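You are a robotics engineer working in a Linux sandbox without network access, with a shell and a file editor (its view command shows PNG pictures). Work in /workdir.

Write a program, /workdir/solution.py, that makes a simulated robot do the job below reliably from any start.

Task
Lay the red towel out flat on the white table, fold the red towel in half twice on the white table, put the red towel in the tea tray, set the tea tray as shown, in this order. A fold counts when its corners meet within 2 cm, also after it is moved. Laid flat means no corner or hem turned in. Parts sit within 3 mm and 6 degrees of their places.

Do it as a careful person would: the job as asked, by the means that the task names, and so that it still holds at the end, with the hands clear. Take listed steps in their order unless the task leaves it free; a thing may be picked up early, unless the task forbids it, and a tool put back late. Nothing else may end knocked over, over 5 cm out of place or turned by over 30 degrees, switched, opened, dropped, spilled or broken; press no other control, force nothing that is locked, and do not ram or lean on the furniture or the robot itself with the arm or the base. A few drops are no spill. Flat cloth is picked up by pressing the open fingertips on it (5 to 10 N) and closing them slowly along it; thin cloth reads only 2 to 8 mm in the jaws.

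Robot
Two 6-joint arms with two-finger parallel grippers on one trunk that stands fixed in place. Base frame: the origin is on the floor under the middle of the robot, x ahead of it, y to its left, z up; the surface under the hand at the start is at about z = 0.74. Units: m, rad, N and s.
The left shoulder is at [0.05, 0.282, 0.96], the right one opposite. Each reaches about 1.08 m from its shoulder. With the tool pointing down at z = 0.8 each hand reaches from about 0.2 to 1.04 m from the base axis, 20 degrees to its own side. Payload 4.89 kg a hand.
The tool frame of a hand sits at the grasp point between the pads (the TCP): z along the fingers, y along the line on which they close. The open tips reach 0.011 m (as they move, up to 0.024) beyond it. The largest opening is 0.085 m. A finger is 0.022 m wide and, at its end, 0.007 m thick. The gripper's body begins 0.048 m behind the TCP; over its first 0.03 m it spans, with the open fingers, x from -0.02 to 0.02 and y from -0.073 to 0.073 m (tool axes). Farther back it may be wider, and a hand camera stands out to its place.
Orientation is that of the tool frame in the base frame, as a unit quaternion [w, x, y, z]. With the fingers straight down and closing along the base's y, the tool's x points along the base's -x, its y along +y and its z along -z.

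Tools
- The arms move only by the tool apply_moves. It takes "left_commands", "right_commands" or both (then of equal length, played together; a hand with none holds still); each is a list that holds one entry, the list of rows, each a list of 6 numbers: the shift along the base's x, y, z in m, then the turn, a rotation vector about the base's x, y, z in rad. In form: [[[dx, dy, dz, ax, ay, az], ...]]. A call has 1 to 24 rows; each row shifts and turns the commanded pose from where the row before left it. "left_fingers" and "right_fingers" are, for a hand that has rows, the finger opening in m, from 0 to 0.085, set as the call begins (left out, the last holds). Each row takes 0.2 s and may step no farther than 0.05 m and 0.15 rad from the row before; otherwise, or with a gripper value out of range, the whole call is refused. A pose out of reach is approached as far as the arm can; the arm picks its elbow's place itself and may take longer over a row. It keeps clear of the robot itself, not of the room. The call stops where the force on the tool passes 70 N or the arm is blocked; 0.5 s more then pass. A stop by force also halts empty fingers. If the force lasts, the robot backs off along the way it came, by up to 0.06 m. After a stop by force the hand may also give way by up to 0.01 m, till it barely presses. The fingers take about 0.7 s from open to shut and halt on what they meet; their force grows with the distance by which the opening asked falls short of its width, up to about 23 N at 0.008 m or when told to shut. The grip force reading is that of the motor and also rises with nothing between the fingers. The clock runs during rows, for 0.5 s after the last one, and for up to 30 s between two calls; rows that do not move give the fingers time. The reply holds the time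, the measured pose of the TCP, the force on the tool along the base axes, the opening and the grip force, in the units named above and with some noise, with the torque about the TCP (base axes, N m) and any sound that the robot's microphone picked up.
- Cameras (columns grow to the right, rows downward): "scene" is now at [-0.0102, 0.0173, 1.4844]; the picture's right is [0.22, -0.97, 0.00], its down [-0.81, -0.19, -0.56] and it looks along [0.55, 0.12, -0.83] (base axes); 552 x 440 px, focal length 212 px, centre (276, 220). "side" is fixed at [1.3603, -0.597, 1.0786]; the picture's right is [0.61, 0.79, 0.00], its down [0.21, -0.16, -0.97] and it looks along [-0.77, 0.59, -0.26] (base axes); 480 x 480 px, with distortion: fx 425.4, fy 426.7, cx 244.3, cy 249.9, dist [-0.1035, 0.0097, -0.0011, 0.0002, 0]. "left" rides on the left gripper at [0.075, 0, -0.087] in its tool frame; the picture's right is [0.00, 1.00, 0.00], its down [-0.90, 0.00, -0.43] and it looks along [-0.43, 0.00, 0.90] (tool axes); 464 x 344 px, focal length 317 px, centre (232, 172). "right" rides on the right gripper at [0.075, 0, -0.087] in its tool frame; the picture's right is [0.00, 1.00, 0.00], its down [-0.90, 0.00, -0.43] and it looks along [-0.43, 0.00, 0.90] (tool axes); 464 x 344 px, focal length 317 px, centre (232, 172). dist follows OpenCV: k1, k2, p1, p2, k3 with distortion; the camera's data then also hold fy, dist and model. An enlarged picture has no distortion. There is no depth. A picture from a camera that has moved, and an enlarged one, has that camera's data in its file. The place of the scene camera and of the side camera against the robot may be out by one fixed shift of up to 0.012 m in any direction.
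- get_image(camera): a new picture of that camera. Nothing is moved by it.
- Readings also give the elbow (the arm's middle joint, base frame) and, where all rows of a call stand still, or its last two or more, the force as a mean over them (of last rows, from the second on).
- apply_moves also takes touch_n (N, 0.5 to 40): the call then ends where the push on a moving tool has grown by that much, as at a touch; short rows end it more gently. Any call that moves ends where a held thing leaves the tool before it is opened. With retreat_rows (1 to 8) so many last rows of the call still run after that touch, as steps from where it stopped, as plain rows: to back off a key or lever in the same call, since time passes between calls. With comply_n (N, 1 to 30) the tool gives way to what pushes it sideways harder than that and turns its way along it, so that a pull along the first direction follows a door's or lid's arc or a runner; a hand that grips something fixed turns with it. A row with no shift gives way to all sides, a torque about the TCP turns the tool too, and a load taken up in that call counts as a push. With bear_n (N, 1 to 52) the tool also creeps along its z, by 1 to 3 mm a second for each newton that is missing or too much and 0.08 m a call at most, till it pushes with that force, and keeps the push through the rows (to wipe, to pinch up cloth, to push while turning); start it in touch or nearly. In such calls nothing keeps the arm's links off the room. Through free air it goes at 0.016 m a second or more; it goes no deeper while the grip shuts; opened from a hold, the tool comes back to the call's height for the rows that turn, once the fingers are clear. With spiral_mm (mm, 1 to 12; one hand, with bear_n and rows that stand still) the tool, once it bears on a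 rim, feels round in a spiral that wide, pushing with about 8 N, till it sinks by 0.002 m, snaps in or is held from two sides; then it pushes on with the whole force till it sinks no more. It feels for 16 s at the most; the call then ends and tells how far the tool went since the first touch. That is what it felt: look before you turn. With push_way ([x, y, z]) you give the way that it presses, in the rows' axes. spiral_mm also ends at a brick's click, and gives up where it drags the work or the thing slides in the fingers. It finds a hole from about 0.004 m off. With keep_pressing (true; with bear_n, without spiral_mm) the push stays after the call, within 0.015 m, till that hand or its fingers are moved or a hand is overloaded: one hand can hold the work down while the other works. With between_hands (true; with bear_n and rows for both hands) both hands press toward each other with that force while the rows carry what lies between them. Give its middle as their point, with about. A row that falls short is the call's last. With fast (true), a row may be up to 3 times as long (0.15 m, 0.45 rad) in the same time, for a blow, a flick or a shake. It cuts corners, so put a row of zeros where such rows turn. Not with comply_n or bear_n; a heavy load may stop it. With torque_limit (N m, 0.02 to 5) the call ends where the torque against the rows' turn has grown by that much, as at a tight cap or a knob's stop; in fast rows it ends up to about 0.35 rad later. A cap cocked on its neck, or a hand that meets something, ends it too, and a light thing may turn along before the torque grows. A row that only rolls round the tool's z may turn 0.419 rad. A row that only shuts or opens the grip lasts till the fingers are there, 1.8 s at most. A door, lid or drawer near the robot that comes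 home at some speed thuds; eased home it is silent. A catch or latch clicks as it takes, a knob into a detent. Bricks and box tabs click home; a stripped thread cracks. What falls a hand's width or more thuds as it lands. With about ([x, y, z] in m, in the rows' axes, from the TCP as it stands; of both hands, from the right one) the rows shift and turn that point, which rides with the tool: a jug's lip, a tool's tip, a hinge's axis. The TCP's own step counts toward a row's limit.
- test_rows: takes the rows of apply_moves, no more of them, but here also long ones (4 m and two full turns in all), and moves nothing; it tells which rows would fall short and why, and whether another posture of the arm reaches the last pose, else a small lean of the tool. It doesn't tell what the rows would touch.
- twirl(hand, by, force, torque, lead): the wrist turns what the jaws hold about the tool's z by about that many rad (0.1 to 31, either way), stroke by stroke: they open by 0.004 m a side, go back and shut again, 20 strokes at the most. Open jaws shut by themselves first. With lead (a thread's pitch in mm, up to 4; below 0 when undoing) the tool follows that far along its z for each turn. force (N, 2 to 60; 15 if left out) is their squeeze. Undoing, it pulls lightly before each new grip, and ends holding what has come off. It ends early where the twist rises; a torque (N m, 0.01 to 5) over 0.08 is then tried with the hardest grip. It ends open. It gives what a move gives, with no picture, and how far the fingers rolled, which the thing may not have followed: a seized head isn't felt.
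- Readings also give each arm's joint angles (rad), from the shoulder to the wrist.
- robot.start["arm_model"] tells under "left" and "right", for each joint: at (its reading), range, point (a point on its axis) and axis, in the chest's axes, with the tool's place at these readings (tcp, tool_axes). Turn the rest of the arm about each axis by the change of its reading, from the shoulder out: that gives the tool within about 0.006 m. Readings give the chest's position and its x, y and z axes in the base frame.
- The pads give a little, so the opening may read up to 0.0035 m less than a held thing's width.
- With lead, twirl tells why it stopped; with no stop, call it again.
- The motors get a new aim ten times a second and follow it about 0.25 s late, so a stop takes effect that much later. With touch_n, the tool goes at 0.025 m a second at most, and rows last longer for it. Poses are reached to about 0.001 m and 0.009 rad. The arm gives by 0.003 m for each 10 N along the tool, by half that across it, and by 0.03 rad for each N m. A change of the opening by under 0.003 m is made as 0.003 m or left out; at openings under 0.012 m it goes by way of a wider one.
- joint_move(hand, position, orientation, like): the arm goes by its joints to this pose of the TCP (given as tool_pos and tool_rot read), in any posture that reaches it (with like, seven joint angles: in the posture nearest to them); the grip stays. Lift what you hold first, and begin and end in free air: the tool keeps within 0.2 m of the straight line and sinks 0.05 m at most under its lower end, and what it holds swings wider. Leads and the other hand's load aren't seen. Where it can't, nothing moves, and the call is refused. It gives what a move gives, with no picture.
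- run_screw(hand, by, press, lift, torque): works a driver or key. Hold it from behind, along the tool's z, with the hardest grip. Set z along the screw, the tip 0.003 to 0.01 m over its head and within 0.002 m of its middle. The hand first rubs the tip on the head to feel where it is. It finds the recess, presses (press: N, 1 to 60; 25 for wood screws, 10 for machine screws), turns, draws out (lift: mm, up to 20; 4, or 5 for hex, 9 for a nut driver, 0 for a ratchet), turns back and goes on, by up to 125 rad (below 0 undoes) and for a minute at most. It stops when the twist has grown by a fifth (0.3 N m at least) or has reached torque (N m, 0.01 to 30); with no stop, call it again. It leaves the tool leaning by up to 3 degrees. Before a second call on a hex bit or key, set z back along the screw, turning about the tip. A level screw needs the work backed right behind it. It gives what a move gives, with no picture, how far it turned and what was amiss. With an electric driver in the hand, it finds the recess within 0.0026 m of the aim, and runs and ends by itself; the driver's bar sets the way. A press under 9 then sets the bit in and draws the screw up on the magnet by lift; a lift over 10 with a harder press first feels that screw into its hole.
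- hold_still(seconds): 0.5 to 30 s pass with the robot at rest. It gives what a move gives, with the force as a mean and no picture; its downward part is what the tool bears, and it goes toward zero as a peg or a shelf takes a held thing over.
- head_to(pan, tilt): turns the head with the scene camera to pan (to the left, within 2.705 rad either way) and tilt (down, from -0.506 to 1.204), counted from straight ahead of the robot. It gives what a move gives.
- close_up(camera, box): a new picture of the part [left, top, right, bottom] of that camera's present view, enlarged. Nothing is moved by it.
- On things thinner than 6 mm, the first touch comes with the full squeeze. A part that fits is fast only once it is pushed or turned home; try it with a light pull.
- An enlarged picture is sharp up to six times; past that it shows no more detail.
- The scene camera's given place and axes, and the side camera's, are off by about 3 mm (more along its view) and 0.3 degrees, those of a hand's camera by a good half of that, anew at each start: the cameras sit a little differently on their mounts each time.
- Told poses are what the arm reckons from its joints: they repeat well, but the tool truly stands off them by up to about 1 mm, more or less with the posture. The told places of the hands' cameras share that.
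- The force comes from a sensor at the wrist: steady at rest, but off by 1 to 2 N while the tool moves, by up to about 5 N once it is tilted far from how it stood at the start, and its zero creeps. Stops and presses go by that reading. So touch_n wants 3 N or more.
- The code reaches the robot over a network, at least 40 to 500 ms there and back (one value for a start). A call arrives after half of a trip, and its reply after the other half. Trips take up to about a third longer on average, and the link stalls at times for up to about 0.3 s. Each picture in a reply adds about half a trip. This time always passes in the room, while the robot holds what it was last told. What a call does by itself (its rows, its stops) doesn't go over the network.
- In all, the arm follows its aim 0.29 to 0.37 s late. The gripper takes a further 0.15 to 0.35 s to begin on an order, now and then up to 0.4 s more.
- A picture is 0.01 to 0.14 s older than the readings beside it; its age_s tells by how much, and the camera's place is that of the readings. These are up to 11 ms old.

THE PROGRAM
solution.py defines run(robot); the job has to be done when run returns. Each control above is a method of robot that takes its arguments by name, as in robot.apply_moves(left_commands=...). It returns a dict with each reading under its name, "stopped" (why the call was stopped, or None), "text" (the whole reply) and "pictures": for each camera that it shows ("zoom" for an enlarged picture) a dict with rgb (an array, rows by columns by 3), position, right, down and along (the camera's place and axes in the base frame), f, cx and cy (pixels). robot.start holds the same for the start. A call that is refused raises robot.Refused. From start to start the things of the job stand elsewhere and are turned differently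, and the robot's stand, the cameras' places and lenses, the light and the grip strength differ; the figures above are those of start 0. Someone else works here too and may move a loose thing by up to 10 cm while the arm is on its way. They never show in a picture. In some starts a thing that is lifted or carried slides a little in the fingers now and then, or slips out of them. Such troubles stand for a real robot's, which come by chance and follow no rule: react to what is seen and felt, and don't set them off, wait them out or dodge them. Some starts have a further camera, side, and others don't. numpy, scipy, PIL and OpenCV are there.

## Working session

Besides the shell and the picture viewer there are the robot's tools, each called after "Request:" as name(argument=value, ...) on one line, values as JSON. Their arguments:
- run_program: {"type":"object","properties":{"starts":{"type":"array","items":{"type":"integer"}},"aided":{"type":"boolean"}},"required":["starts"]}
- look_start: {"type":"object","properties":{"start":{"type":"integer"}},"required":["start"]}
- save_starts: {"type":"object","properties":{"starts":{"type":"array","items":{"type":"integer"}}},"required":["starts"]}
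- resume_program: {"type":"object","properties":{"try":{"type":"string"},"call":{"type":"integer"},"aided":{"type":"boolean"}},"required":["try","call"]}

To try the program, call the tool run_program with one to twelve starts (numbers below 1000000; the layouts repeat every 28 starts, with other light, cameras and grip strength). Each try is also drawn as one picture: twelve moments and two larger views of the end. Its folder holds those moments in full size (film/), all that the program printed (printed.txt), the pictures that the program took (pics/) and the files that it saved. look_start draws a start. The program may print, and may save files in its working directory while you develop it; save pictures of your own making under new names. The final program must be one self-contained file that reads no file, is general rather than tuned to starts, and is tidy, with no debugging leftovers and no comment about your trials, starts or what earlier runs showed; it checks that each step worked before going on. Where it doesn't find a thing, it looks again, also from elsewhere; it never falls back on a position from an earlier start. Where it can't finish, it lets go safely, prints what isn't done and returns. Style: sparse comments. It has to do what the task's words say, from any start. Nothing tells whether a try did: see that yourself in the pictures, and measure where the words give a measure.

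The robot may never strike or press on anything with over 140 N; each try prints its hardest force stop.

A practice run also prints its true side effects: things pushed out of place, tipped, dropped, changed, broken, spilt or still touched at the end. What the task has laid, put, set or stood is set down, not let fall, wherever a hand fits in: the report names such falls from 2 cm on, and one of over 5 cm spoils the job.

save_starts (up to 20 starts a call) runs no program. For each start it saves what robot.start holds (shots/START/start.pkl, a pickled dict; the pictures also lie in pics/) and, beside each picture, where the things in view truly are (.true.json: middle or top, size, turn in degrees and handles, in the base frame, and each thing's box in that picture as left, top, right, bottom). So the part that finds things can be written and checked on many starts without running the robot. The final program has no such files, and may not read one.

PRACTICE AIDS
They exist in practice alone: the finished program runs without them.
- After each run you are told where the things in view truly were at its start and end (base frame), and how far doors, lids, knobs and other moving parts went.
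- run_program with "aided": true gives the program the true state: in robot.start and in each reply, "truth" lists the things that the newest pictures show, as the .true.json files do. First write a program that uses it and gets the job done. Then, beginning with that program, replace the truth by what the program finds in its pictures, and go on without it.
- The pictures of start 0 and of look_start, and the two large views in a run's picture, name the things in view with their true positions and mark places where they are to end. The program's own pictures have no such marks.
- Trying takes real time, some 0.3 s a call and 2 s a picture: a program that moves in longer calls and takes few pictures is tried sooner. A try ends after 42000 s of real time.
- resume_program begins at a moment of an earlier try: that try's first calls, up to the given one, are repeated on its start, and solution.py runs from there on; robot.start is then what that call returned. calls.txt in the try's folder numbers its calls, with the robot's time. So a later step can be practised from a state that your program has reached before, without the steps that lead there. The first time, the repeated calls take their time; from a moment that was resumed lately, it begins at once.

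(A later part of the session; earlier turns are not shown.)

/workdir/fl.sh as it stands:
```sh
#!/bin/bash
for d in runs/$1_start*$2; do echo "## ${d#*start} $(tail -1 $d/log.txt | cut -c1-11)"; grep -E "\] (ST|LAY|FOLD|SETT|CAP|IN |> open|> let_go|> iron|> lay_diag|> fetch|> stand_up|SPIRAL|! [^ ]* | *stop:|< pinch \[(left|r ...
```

Request:
run_program(starts=[144,145,146,147], aided=true)

```text
start 144: the program ran to its end; ended at 85 s after 30 calls; force stops 0; side effects: tt towel is still touched; picture: runs/075_start144/film.png
truly, at the start (base frame, m): red towel middle [0.93, -0.049, 0.768], its own corners [[0.955, -0.044, 0.741], [1.036, -0.049, 0.741], [0.87, -0.022, 0.755], [0.772, -0.105, 0.743]], 17% lying open; white table top [0.87, 0.085, 0.74], turned 0.0 degrees; tea tray top [0.395, -0.138, 0.744], turned 0.0 degrees; glass holder middle [0.259, 0.127, 0.755], turned 7.0 degrees; gold-rimmed tea glass middle [0.287, 0.202, 0.78], turned -10.0 degrees; glass holder middle [0.34, 0.102, 0.755], turned -13.0 degrees; gold-rimmed tea glass middle [0.358, 0.189, 0.78], turned 3.0 degrees; glass holder middle [0.424, 0.106, 0.755], turned -176.0 degrees; gold-rimmed tea glass middle [0.435, 0.177, 0.78], turned -6.0 degrees; sugar shaker middle [0.518, 0.16, 0.772], turned -59.0 degrees; hex nut middle [0.686, 0.508, 0.809], turned 93.0 degrees; hex nut middle [0.642, 0.51, 0.809], turned 89.0 degrees; hex nut middle [0.686, 0.545, 0.809], turned 92.0 degrees; hex nut middle [0.64, 0.543, 0.809], turned 90.0 degrees; fixings tray middle [0.66, 0.57, 0.82], turned 90.0 degrees; upholstery button middle [0.52, 0.5, 0.806], turned 90.0 degrees
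truly, at the end (base frame, m): red towel middle [0.727, -0.196, 0.758], its own corners [[0.812, -0.248, 0.752], [0.74, -0.243, 0.776], [0.556, -0.227, 0.758], [0.741, -0.278, 0.748]], 21% lying open; white table top [0.87, 0.085, 0.74], turned 0.0 degrees; tea tray top [0.395, -0.138, 0.744], turned 0.0 degrees; glass holder middle [0.259, 0.127, 0.755], turned 7.0 degrees; gold-rimmed tea glass middle [0.287, 0.202, 0.78], turned -10.0 degrees; glass holder middle [0.34, 0.102, 0.755], turned -13.0 degrees; gold-rimmed tea glass middle [0.358, 0.189, 0.78], turned 3.0 degrees; glass holder middle [0.424, 0.106, 0.755], turned -176.0 degrees; gold-rimmed tea glass middle [0.435, 0.177, 0.78], turned -6.0 degrees; sugar shaker middle [0.518, 0.16, 0.772], turned -59.0 degrees; tea tray leaflet middle [0.44, 0.344, 0.873], turned 0.0 degrees; upholstery button middle [0.52, 0.5, 0.806], turned 90.0 degrees; tea tray middle [0.395, -0.095, 0.752], turned 0.0 degrees; button press lever middle [0.375, 0.582, 1.125], turned to -0.0 degrees (shut 0.0, open 80.0); upholstery button middle [0.52, 0.545, 0.806], turned 90.0 degrees; button press ram middle [0.36, 0.55, 0.896], slid to 0.0 (shut 0.0, open 0.042)
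truly, parts that move: button press lever turns from 0 (shut) to 80 (open) degrees: -0 at the start, -0 to -0 on the way, -0 at the end; button press ram slides from 0 (shut) to 42 (open) mm: 0 at the start, 0 to 0 on the way, 0 at the end
Trying again: the left hand fell short
Stopped: the left hand fell short
Not done: lay the towel flat, fold it twice, put it in the tray, set the tray

start 145: the program ran to its end; ended at 408 s after 169 calls; force stops 0; side effects: none; picture: runs/075_start145/film.png
truly, at the start (base frame, m): red towel middle [0.93, -0.049, 0.768], its own corners [[0.955, -0.044, 0.741], [1.036, -0.049, 0.741], [0.87, -0.022, 0.755], [0.772, -0.105, 0.743]], 17% lying open; white table top [0.87, 0.085, 0.74], turned 0.0 degrees; tea tray top [0.395, -0.138, 0.744], turned 0.0 degrees; glass holder middle [0.27, 0.093, 0.755], turned 5.0 degrees; gold-rimmed tea glass middle [0.27, 0.175, 0.78], turned 3.0 degrees; glass holder middle [0.34, 0.094, 0.755], turned -6.0 degrees; gold-rimmed tea glass middle [0.337, 0.177, 0.78], turned 0.0 degrees; glass holder middle [0.439, 0.102, 0.755], turned 10.0 degrees; gold-rimmed tea glass middle [0.432, 0.18, 0.78], turned -2.0 degrees; sugar shaker middle [0.519, 0.156, 0.772], turned -8.0 degrees; tea tray leaflet middle [0.432, 0.341, 0.873], turned -1.0 degrees; upholstery button middle [0.52, 0.5, 0.806], turned 90.0 degrees; fixings tray middle [0.66, 0.57, 0.82], turned 90.0 degrees; hex nut middle [0.641, 0.582, 0.809], turned 91.0 degrees; upholstery button middle [0.52, 0.545, 0.806], turned 90.0 degrees; tea tray middle [0.395, -0.095, 0.752], turned 0.0 degrees
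truly, at the end (base frame, m): red towel middle [0.404, -0.131, 0.748], its own corners [[0.305, -0.051, 0.745], [0.295, -0.057, 0.745], [0.293, -0.055, 0.746], [0.294, -0.059, 0.752]], 26% lying open; white table top [0.87, 0.085, 0.74], turned 0.0 degrees; tea tray top [0.395, -0.138, 0.744], turned 0.0 degrees; glass holder middle [0.27, 0.093, 0.755], turned 5.0 degrees; gold-rimmed tea glass middle [0.27, 0.175, 0.78], turned 3.0 degrees; glass holder middle [0.34, 0.094, 0.755], turned -6.0 degrees; gold-rimmed tea glass middle [0.337, 0.177, 0.78], turned 0.0 degrees; glass holder middle [0.439, 0.102, 0.755], turned 10.0 degrees; gold-rimmed tea glass middle [0.432, 0.18, 0.78], turned -2.0 degrees; sugar shaker middle [0.519, 0.156, 0.772], turned -8.0 degrees; tea tray middle [0.395, -0.095, 0.752], turned 0.0 degrees; tea tray leaflet middle [0.432, 0.341, 0.873], turned -1.0 degrees; button press lever middle [0.375, 0.582, 1.125], turned to -0.0 degrees (shut 0.0, open 80.0); upholstery button middle [0.52, 0.5, 0.806], turned 90.0 degrees; upholstery button middle [0.52, 0.545, 0.806], turned 90.0 degrees; button press ram middle [0.36, 0.55, 0.896], slid to 0.0 (shut 0.0, open 0.042)
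truly, parts that move: button press lever turns from 0 (shut) to 80 (open) degrees: -0 at the start, -0 to -0 on the way, -0 at the end; button press ram slides from 0 (shut) to 42 (open) mm: 0 at the start, 0 to 0 on the way, 0 at the end
Done.

start 146: the program ran to its end; ended at 504 s after 200 calls; force stops 0; side effects: tt towel is still touched; picture: runs/075_start146/film.png
truly, at the start (base frame, m): red towel middle [0.93, -0.099, 0.768], its own corners [[0.955, -0.094, 0.741], [1.036, -0.099, 0.741], [0.87, -0.072, 0.755], [0.772, -0.155, 0.743]], 17% lying open; white table top [0.87, 0.035, 0.74], turned 0.0 degrees; tea tray top [0.395, -0.188, 0.744], turned 0.0 degrees; glass holder middle [0.245, 0.059, 0.755], turned -5.0 degrees; gold-rimmed tea glass middle [0.253, 0.128, 0.78], turned -179.0 degrees; glass holder middle [0.334, 0.047, 0.755], turned -3.0 degrees; gold-rimmed tea glass middle [0.345, 0.126, 0.78], turned 7.0 degrees; glass holder middle [0.539, 0.046, 0.755], turned 118.0 degrees; gold-rimmed tea glass middle [0.43, 0.078, 0.78], turned 7.0 degrees; sugar shaker middle [0.542, 0.131, 0.772], turned 49.0 degrees; tea tray leaflet middle [0.439, 0.298, 0.873], turned -1.0 degrees; upholstery button middle [0.52, 0.45, 0.806], turned 90.0 degrees; button press lever middle [0.375, 0.532, 1.125], turned to -0.0 degrees (shut 0.0, open 80.0); hex nut middle [0.642, 0.46, 0.809], turned 89.0 degrees; hex nut middle [0.686, 0.458, 0.809], turned 93.0 degrees; hex nut middle [0.64, 0.493, 0.809], turned 90.0 degrees
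truly, at the end (base frame, m): red towel middle [0.404, -0.184, 0.749], its own corners [[0.3, -0.105, 0.745], [0.31, -0.102, 0.745], [0.295, -0.104, 0.75], [0.295, -0.106, 0.745]], 26% lying open; white table top [0.87, 0.035, 0.74], turned 0.0 degrees; tea tray top [0.395, -0.188, 0.744], turned 0.0 degrees; glass holder middle [0.245, 0.059, 0.755], turned -5.0 degrees; gold-rimmed tea glass middle [0.253, 0.128, 0.78], turned -179.0 degrees; glass holder middle [0.334, 0.047, 0.755], turned -3.0 degrees; gold-rimmed tea glass middle [0.345, 0.126, 0.78], turned 7.0 degrees; glass holder middle [0.539, 0.046, 0.755], turned 118.0 degrees; gold-rimmed tea glass middle [0.43, 0.078, 0.78], turned 7.0 degrees; sugar shaker middle [0.542, 0.131, 0.772], turned 49.0 degrees; tea tray middle [0.395, -0.145, 0.752], turned 0.0 degrees; tea tray leaflet middle [0.439, 0.298, 0.873], turned -1.0 degrees; button press lever middle [0.375, 0.532, 1.125], turned to -0.0 degrees (shut 0.0, open 80.0); upholstery button middle [0.52, 0.45, 0.806], turned 90.0 degrees; upholstery button middle [0.52, 0.495, 0.806], turned 90.0 degrees; button press ram middle [0.36, 0.5, 0.896], slid to 0.0 (shut 0.0, open 0.042)
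truly, parts that move: button press lever turns from 0 (shut) to 80 (open) degrees: -0 at the start, -0 to -0 on the way, -0 at the end; button press ram slides from 0 (shut) to 42 (open) mm: 0 at the start, 0 to 0 on the way, 0 at the end

start 147: the program ran to its end; ended at 339 s after 144 calls; force stops 0; side effects: none; picture: runs/075_start147/film.png
truly, at the start (base frame, m): red towel middle [0.93, -0.049, 0.768], its own corners [[0.955, -0.044, 0.741], [1.036, -0.049, 0.741], [0.87, -0.022, 0.755], [0.772, -0.105, 0.743]], 17% lying open; white table top [0.87, 0.085, 0.74], turned 0.0 degrees; tea tray top [0.395, -0.138, 0.744], turned 0.0 degrees; glass holder middle [0.27, 0.108, 0.755], turned -5.0 degrees; gold-rimmed tea glass middle [0.291, 0.201, 0.78], turned 174.0 degrees; glass holder middle [0.357, 0.097, 0.755], turned -4.0 degrees; gold-rimmed tea glass middle [0.365, 0.189, 0.78], turned -7.0 degrees; glass holder middle [0.575, 0.187, 0.755], turned -59.0 degrees; gold-rimmed tea glass middle [0.446, 0.154, 0.78], turned 138.0 degrees; sugar shaker middle [0.541, 0.106, 0.772], turned 3.0 degrees; tea tray leaflet middle [0.44, 0.344, 0.873], turned 0.0 degrees; upholstery button middle [0.52, 0.5, 0.806], turned 90.0 degrees; upholstery button middle [0.52, 0.545, 0.806], turned 90.0 degrees; button press ram middle [0.36, 0.55, 0.896], slid to 0.0 (shut 0.0, open 0.042); fixings tray middle [0.66, 0.57, 0.82], turned 90.0 degrees; upholstery button middle [0.52, 0.59, 0.806], turned 90.0 degrees
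truly, at the end (base frame, m): red towel middle [0.404, -0.137, 0.748], its own corners [[0.302, -0.058, 0.746], [0.307, -0.061, 0.745], [0.293, -0.059, 0.748], [0.294, -0.061, 0.745]], 26% lying open; white table top [0.87, 0.085, 0.74], turned 0.0 degrees; tea tray top [0.395, -0.138, 0.744], turned 0.0 degrees; glass holder middle [0.27, 0.108, 0.755], turned -5.0 degrees; gold-rimmed tea glass middle [0.291, 0.201, 0.78], turned 174.0 degrees; glass holder middle [0.357, 0.097, 0.755], turned -4.0 degrees; gold-rimmed tea glass middle [0.365, 0.189, 0.78], turned -7.0 degrees; glass holder middle [0.575, 0.187, 0.755], turned -59.0 degrees; gold-rimmed tea glass middle [0.446, 0.154, 0.78], turned 138.0 degrees; sugar shaker middle [0.541, 0.106, 0.772], turned 3.0 degrees; tea tray middle [0.395, -0.095, 0.752], turned 0.0 degrees; tea tray leaflet middle [0.44, 0.344, 0.873], turned 0.0 degrees; button press lever middle [0.375, 0.582, 1.125], turned to -0.0 degrees (shut 0.0, open 80.0); upholstery button middle [0.52, 0.5, 0.806], turned 90.0 degrees; upholstery button middle [0.52, 0.545, 0.806], turned 90.0 degrees; button press ram middle [0.36, 0.55, 0.896], slid to 0.0 (shut 0.0, open 0.042)
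truly, parts that move: button press ram slides from 0 (shut) to 42 (open) mm: 0 at the start, 0 to 0 on the way, 0 at the end; button press lever turns from 0 (shut) to 80 (open) degrees: -0 at the start, -0 to -0 on the way, -0 at the end
Done.
```

```bash
cd /workdir; ./fl.sh 075
```

```text
## 144 [ 310 c30 t
c4 > open_out|pr|pl|c20 > lay_diagonal -1 -0.7854|c29 ! pinch the left hand fell short|c29 ! open_out the left hand fell short|c29 > let_go|c30 ! let_go the left hand fell short|
## 145 [1147 c169 
c4 > open_out|pr|pl|c20 > lay_diagonal -1 -0.7854|c26 far|pl| [305,418,297,452] [7,5,7,22] in [1,2,0,0] z [1,8,13,1] d [297,438,271,454] b
c43 over| [263,449,275,452] [4,2,15,1] in [0,3,22,0] z [1,8,2,8] d [224,427,218,450] G
c61 near| [317,452,315,453] [1,2,2,4] in [1,2,0,0] z [1,3,1,1] d [313,454,309,456] FLAT
c98 FOLD1 [154,453,154,454] [1,4,2,1] t749 D 455 451 4 5 453 453|c118 FOLD2 [160,227,149,226] [1,1,2,1] t766 D 6 5 4 4 2 7|c136 SETTLED [155,232,154,228] [1,1,3,1] t76 D 9 3 6 5 9 6|c169 IN [230,152,229,151] [1,1,1,1] t762 D 15 3 11 7 12 7|
## 146 [1549 c200 
c4 > open_out|pr|pl|c20 > lay_diagonal -1 -0.7854|pl|c32 > lay_diagonal -1 -0.7854|c38 over|pl| [296,411,263,381] [6,6,27,16] in [0,0,0,0] z [1,1,7,5] d [304,408,253,334] b
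c55 over| [286,382,260,398] [3,1,4,4] in [0,1,22,2] z [1,6,9,1] d [252,340,238,343] b
c73 over| [285,429,274,457] [6,0,34,8] in [0,0,43,0] z [1,3,27,1] d [255,371,235,446] b
c91 > iron 3| [284,436,274,455] [3,2,35,3] in [0,0,39,0] z [1,3,26,1] d [256,383,235,450] G
c101 near| [317,447,315,458] [2,2,3,1] in [0,1,3,0] z [1,13,1,1] d [311,446,313,456] FLAT
c139 FOLD1 [157,456,156,453] [3,3,6,3] t755 D 450 458 2 16 458 450|c159 FOLD2 [151,232,161,230] [3,2,1,6] t757 D 6 9 2 7 9 5|c177 SETTLED [149,232,159,229] [2,2,3,7] t757 D 12 15 8 16 12 17|c200 CAP|
## 147 [ 967 c144 
c4 > open_out|pr|pl|c20 > lay_diagonal -1 -0.7854|c26 far|pl| [301,452,306,450] [4,3,5,3] in [0,0,1,2] z [1,1,1,1] d [305,446,299,454] G
c43 near| [313,451,314,454] [2,1,2,2] in [0,0,0,1] z [1,3,1,1] d [315,448,312,457] FLAT
c80 FOLD1 [157,456,155,452] [6,4,4,6] t753 D 452 459 3 6 457 454|c100 FOLD2 [150,232,156,230] [2,0,3,5] t755 D 5 6 2 2 7 4|c118 SETTLED [152,230,151,231] [1,1,3,2] t76 D 4 17 13 4 5 13|c144 IN [227,152,230,155] [1,1,2,5] t763 D 8 14 5 3 9 13|
```

```bash
cd /workdir && ls && wc -l src/*.py && cat mk.sh && cat src/a_base.py src/b_arms.py
```

```text
__pycache__
brief.sh
dev
fl.sh
last.sh
lg.py
mk.sh
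mont.py
om.sh
pics
rr.sh
runs
shots
solution.py
src
start0
summ.py
sv.sh
v
zm.sh
zz.sh
  114 src/a_base.py
  154 src/b_arms.py
  130 src/c_outline.py
  367 src/d_towel.py
  173 src/e_fold.py
  403 src/f_tea.py
   44 src/g_run.py
 1385 total
#!/bin/bash
# mk.sh [dev run file]: build solution.py
if [ -n "$1" ]; then cat src/*.py dev/hook.py "$@" > solution.py; else cat src/*.py > solution.py; fi
python3 -m py_compile solution.py && python3 -m pyflakes solution.py 2>/dev/null | head
"""Lay the red towel flat, fold it twice, put it in the tea tray and set the tray."""
from collections import namedtuple
from itertools import permutations

import cv2
import numpy as np
from scipy import ndimage, signal
from scipy.spatial.transform import Rotation

HANDS = ("left", "right")
SIDE = {"left": 1, "right": -1}
TABLE_Z = 0.74
CLOTH_Z = TABLE_Z + 0.002
OPEN = 0.085
TIP = 0.024  # shut fingertips beyond the TCP
DOWN = np.diag([-1.0, 1.0, -1.0])
X, Y = np.eye(2)


class Trouble(Exception):
    """A step did not work."""


def turn(x=0.0, y=0.0, z=0.0):
    return Rotation.from_rotvec([x, y, z]).as_matrix()


def unit(v):
    return np.asarray(v, float) / max(np.linalg.norm(v), 1e-9)


def heading(angle):
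    return np.array([np.cos(angle), np.sin(angle)])


def bearing(v):
    return float(np.arctan2(v[1], v[0]))


def left_of(v):
    return np.array([-v[1], v[0]])


def wrap(angle):
    return (angle + np.pi) % (2 * np.pi) - np.pi


def dist(a, b):
    return float(np.linalg.norm(np.subtract(a, b)))


def disc(radius):
    r = int(round(radius))
    return (np.hypot(*np.mgrid[-r:r + 1, -r:r + 1]) <= r + 0.3).astype(np.uint8)


class View:
    """A hand-camera picture with its geometry."""

    def __init__(self, picture, opening=OPEN):
        self.rgb = self.balanced(np.asarray(picture["rgb"], np.float32))
        self.origin = np.asarray(picture["position"], float)
        self.axes = np.array([picture["right"], picture["down"], picture["along"]], float)
        self.f = picture["f"]
        self.centre = np.array([picture["cx"], picture["cy"]]) - 0.5
        rows, cols = np.indices(self.rgb.shape[:2])
        below, beside = (rows - self.centre[1]) / self.f, abs(cols - self.centre[0]) / self.f
        above_fingers = below < 0.05 + 8 * opening ** 2
        self.clear = (above_fingers | (beside < 4 * opening - 0.025)).astype(np.float32)

    @staticmethod
    def balanced(rgb):
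        """The picture with the colour cast of the table taken out."""
        px = rgb.reshape(-1, 3)
        top, low = px.max(1), px.min(1)
        grey = px[(top - low < 0.22 * top) & (top > 90) & (top < 250)]
        if len(grey) < 500:
            return rgb
        cast = np.median(grey / grey.mean(1, keepdims=True), axis=0)
        clipped = np.clip((rgb.min(2, keepdims=True) - 235) / 20, 0, 1)
        return (rgb / (cast + (1 - cast) * clipped)).astype(np.float32)

    def project(self, points):
        d = (np.asarray(points, float) - self.origin) @ self.axes.T
        return self.centre + self.f * d[..., :2] / np.maximum(d[..., 2:], 1e-3)

    def sample(self, image, points):
        uv = self.project(points).astype(np.float32)
        flat = uv.reshape(-1, uv.shape[-2], 2)
        got = cv2.remap(image, flat[..., 0], flat[..., 1], cv2.INTER_LINEAR)
        return got.reshape(uv.shape[:-1] + image.shape[2:])

    def sees(self, points):
        return self.sample(self.clear, points) > 0.99


class Grid:
    """Square cells on a level plane; rows run along x and columns along y."""

    def __init__(self, low, high, step):
        self.low, self.step = np.asarray(low, float), step
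        self.x = np.arange(low[0], high[0], step)
        self.y = np.arange(low[1], high[1], step)

    def points(self, z):
        x, y = np.meshgrid(self.x, self.y, indexing="ij")
        return np.stack([x, y, np.full_like(x, z)], -1)

    def place(self, cells):
        return self.low + self.step * np.asarray(cells, float)

    def at(self, image, xy):
        cells = np.moveaxis((np.asarray(xy) - self.low) / self.step, -1, 0)
        return ndimage.map_coordinates(image.astype(np.float32), cells, order=1)


# ---------------------------------------------------------------- arms

def pose(xy, z, yaw=0.0, lean=(0.0, 0.0)):
    """Place of the shut fingertips, the way the camera faces, and the way the fingertips lean."""
    return np.array([xy[0], xy[1], z, yaw, lean[0], lean[1]], float)


def shifted(p, xy=(0.0, 0.0), z=0.0):
    return p + pose(xy, z)


def rotation(p):
    return turn(x=p[5], y=-p[4]) @ turn(z=p[3]) @ DOWN


def tcp(p):
    return p[:3] - TIP * rotation(p)[:, 2]


def arm_span(hand, p):
    """How far the arm's two long links stretch for a pose, and their bearing."""
    along = rotation(p)[:, 2]
    wrist = tcp(p) - 0.242 * along - [0.06, 0.42 * SIDE[hand], 0.96]
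    pan = bearing(wrist) + SIDE[hand] * np.arcsin(min(1, 0.134 / np.linalg.norm(wrist[:2])))
    joint = wrist - 0.1 * unit(np.cross(along, [-np.sin(pan), np.cos(pan), 0]))
    return np.hypot(joint[:2] @ heading(pan), joint[2]), pan


def in_reach(hand, p):
    return arm_span(hand, p)[0] < 0.803


def can_roll(hand, p):
    return abs(arm_span(hand, p)[1] - p[3]) < 2.9


def eased(hand, p, away=None):
    """The pose, leaned outward as far as the arm needs to reach it."""
    if away is None:
        away = unit([p[0], max(0.0, p[1] - 0.42 * SIDE[hand])])
    options = [p + pose((0, 0), 0, lean=more * away) for more in np.arange(0, 1.3 - p[4], 0.03)]
    return next((q for q in options if in_reach(hand, q)),
                min(options, key=lambda q: arm_span(hand, q)[0]))


def viewpoint(hand, at, height, yaw=0.0, least=-0.25):
    """A pose whose camera, at a height over the table, looks as steeply down on a place as reach allows."""
    for lean in np.arange(least, 0.8, 0.05):
        back = height * np.tan(0.25 + lean) - 0.111 * np.sin(lean) - 0.075 * np.cos(lean)
        p = pose(at - back * heading(yaw), TABLE_Z + height - 0.111 * np.cos(lean) + 0.075 * np.sin(lean),
                 yaw, lean * heading(yaw))
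        if in_reach(hand, p):
            break
    return p


class Arms:
    def __init__(self, robot):
        self.robot = robot
        self.now = dict(robot.start)

    def call(self, tool, **args):
        try:
            reply = getattr(self.robot, tool)(**args)
        except self.robot.Refused as refusal:
            raise Trouble(f"{tool} was refused: {refusal}") from refusal
        self.now.update(reply)
        return reply

    def width(self, hand):
        return self.now[hand + "_grip_width"]

    def force(self, hand):
        return np.array(self.now[hand + "_contact_force"])

    def pose(self, hand):
        w, x, y, z = self.now[hand + "_tool_rot"]
        axes = Rotation.from_quat([x, y, z, w]).as_matrix()
        tips = np.array(self.now[hand + "_tool_pos"]) + TIP * axes[:, 2]
        lean = unit(axes[:2, 2]) * np.arctan2(np.linalg.norm(axes[:2, 2]), -axes[2, 2])
        yaw = bearing((turn(x=lean[1], y=-lean[0]).T @ axes @ DOWN)[:, 0])
        joints = self.now[hand + "_joint angles"]
        rolled = SIDE[hand] * (joints[-1] - joints[0])
        return pose(tips, tips[2], rolled + wrap(yaw - rolled), lean)

    def look(self, hand):
        return View(self.call("get_image", camera=hand)["pictures"][hand], self.width(hand))

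    def rows(self, paths, speed):
        """Rows that take the hands through their poses in step."""
        trails = {hand: [self.pose(hand)] for hand in paths}
        for k in range(max(len(path) for path in paths.values())):
            legs = {hand: (trails[hand][-1], eased(hand, path[min(k, len(path) - 1)]))
                    for hand, path in paths.items()}
            count = 1
            for a, b in legs.values():
                way, swing = dist(a[:3], b[:3]), dist(a[3:], b[3:])
                count = max(count, way / (0.2 * speed), (way + TIP * swing) / 0.049, swing / 0.135)
            for hand, (a, b) in legs.items():
                trails[hand] += list(np.linspace(a, b, int(np.ceil(count)) + 1)[1:])
        rows = {}
        for hand, trail in trails.items():
            turns = Rotation.from_matrix([rotation(p) for p in trail])
            steps = np.diff([tcp(p) for p in trail], axis=0)
            rows[hand] = np.hstack([steps, (turns[1:] * turns[:-1].inv()).as_rotvec()]).tolist()
        return rows, {hand: trail[-1] for hand, trail in trails.items()}

    def play(self, rows, fingers=None, **options):
        """Run rows; tells why they were stopped, if they were."""
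        for first in range(0, max(map(len, rows.values())), 24):
            args = {hand + "_commands": [part[first:first + 24]] for hand, part in rows.items()}
            if fingers is not None:
                args.update({hand + "_fingers": float(fingers) for hand in rows})
            stopped = self.call("apply_moves", **args, **options)["stopped"]
            if stopped:
                return stopped
        return None

    def move(self, paths, speed=0.25, fingers=None, rest=0):
        paths = {hand: np.atleast_2d(path) for hand, path in paths.items()}
        for _ in range(2):
            rows, ends = self.rows(paths, speed)
            stopped = self.play({hand: part + [[0.0] * 6] * rest for hand, part in rows.items()}, fingers)
            if not (stopped and "in row 1 " in stopped and "left the tool" in stopped):
                break
        if stopped:
            raise Trouble(stopped)
        for hand, end in ends.items():
            if dist(self.pose(hand)[:3], end[:3]) > 0.025:
                raise Trouble(f"the {hand} hand fell short")

    def feel(self, hand, goal, newtons, speed=0.05):
        """Creep toward a pose; tells whether something resisted on the way."""
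        rows, _ = self.rows({hand: [goal]}, speed)
        stopped = self.play(rows, touch_n=newtons)
        if stopped and "left the tool" in stopped:
            raise Trouble(stopped)
        return bool(stopped)

    def grip(self, hands, opening, rows=4, **options):
        self.play({hand: [[0.0] * 6] * rows for hand in hands}, opening, **options)

    def shift(self, hands, xy=(0.0, 0.0), z=0.0, **options):
        self.move({hand: shifted(self.pose(hand), xy, z) for hand in hands}, **options)

    def travel(self, goals, height, **options):
        """Go to poses by way of a safe height."""
        paths = {}
        for hand, goal in goals.items():
            here = self.pose(hand)
            paths[hand] = [shifted(p, z=max(0.0, height - p[2])) for p in (here, goal)] + [goal]
        self.move(paths, **options)
```

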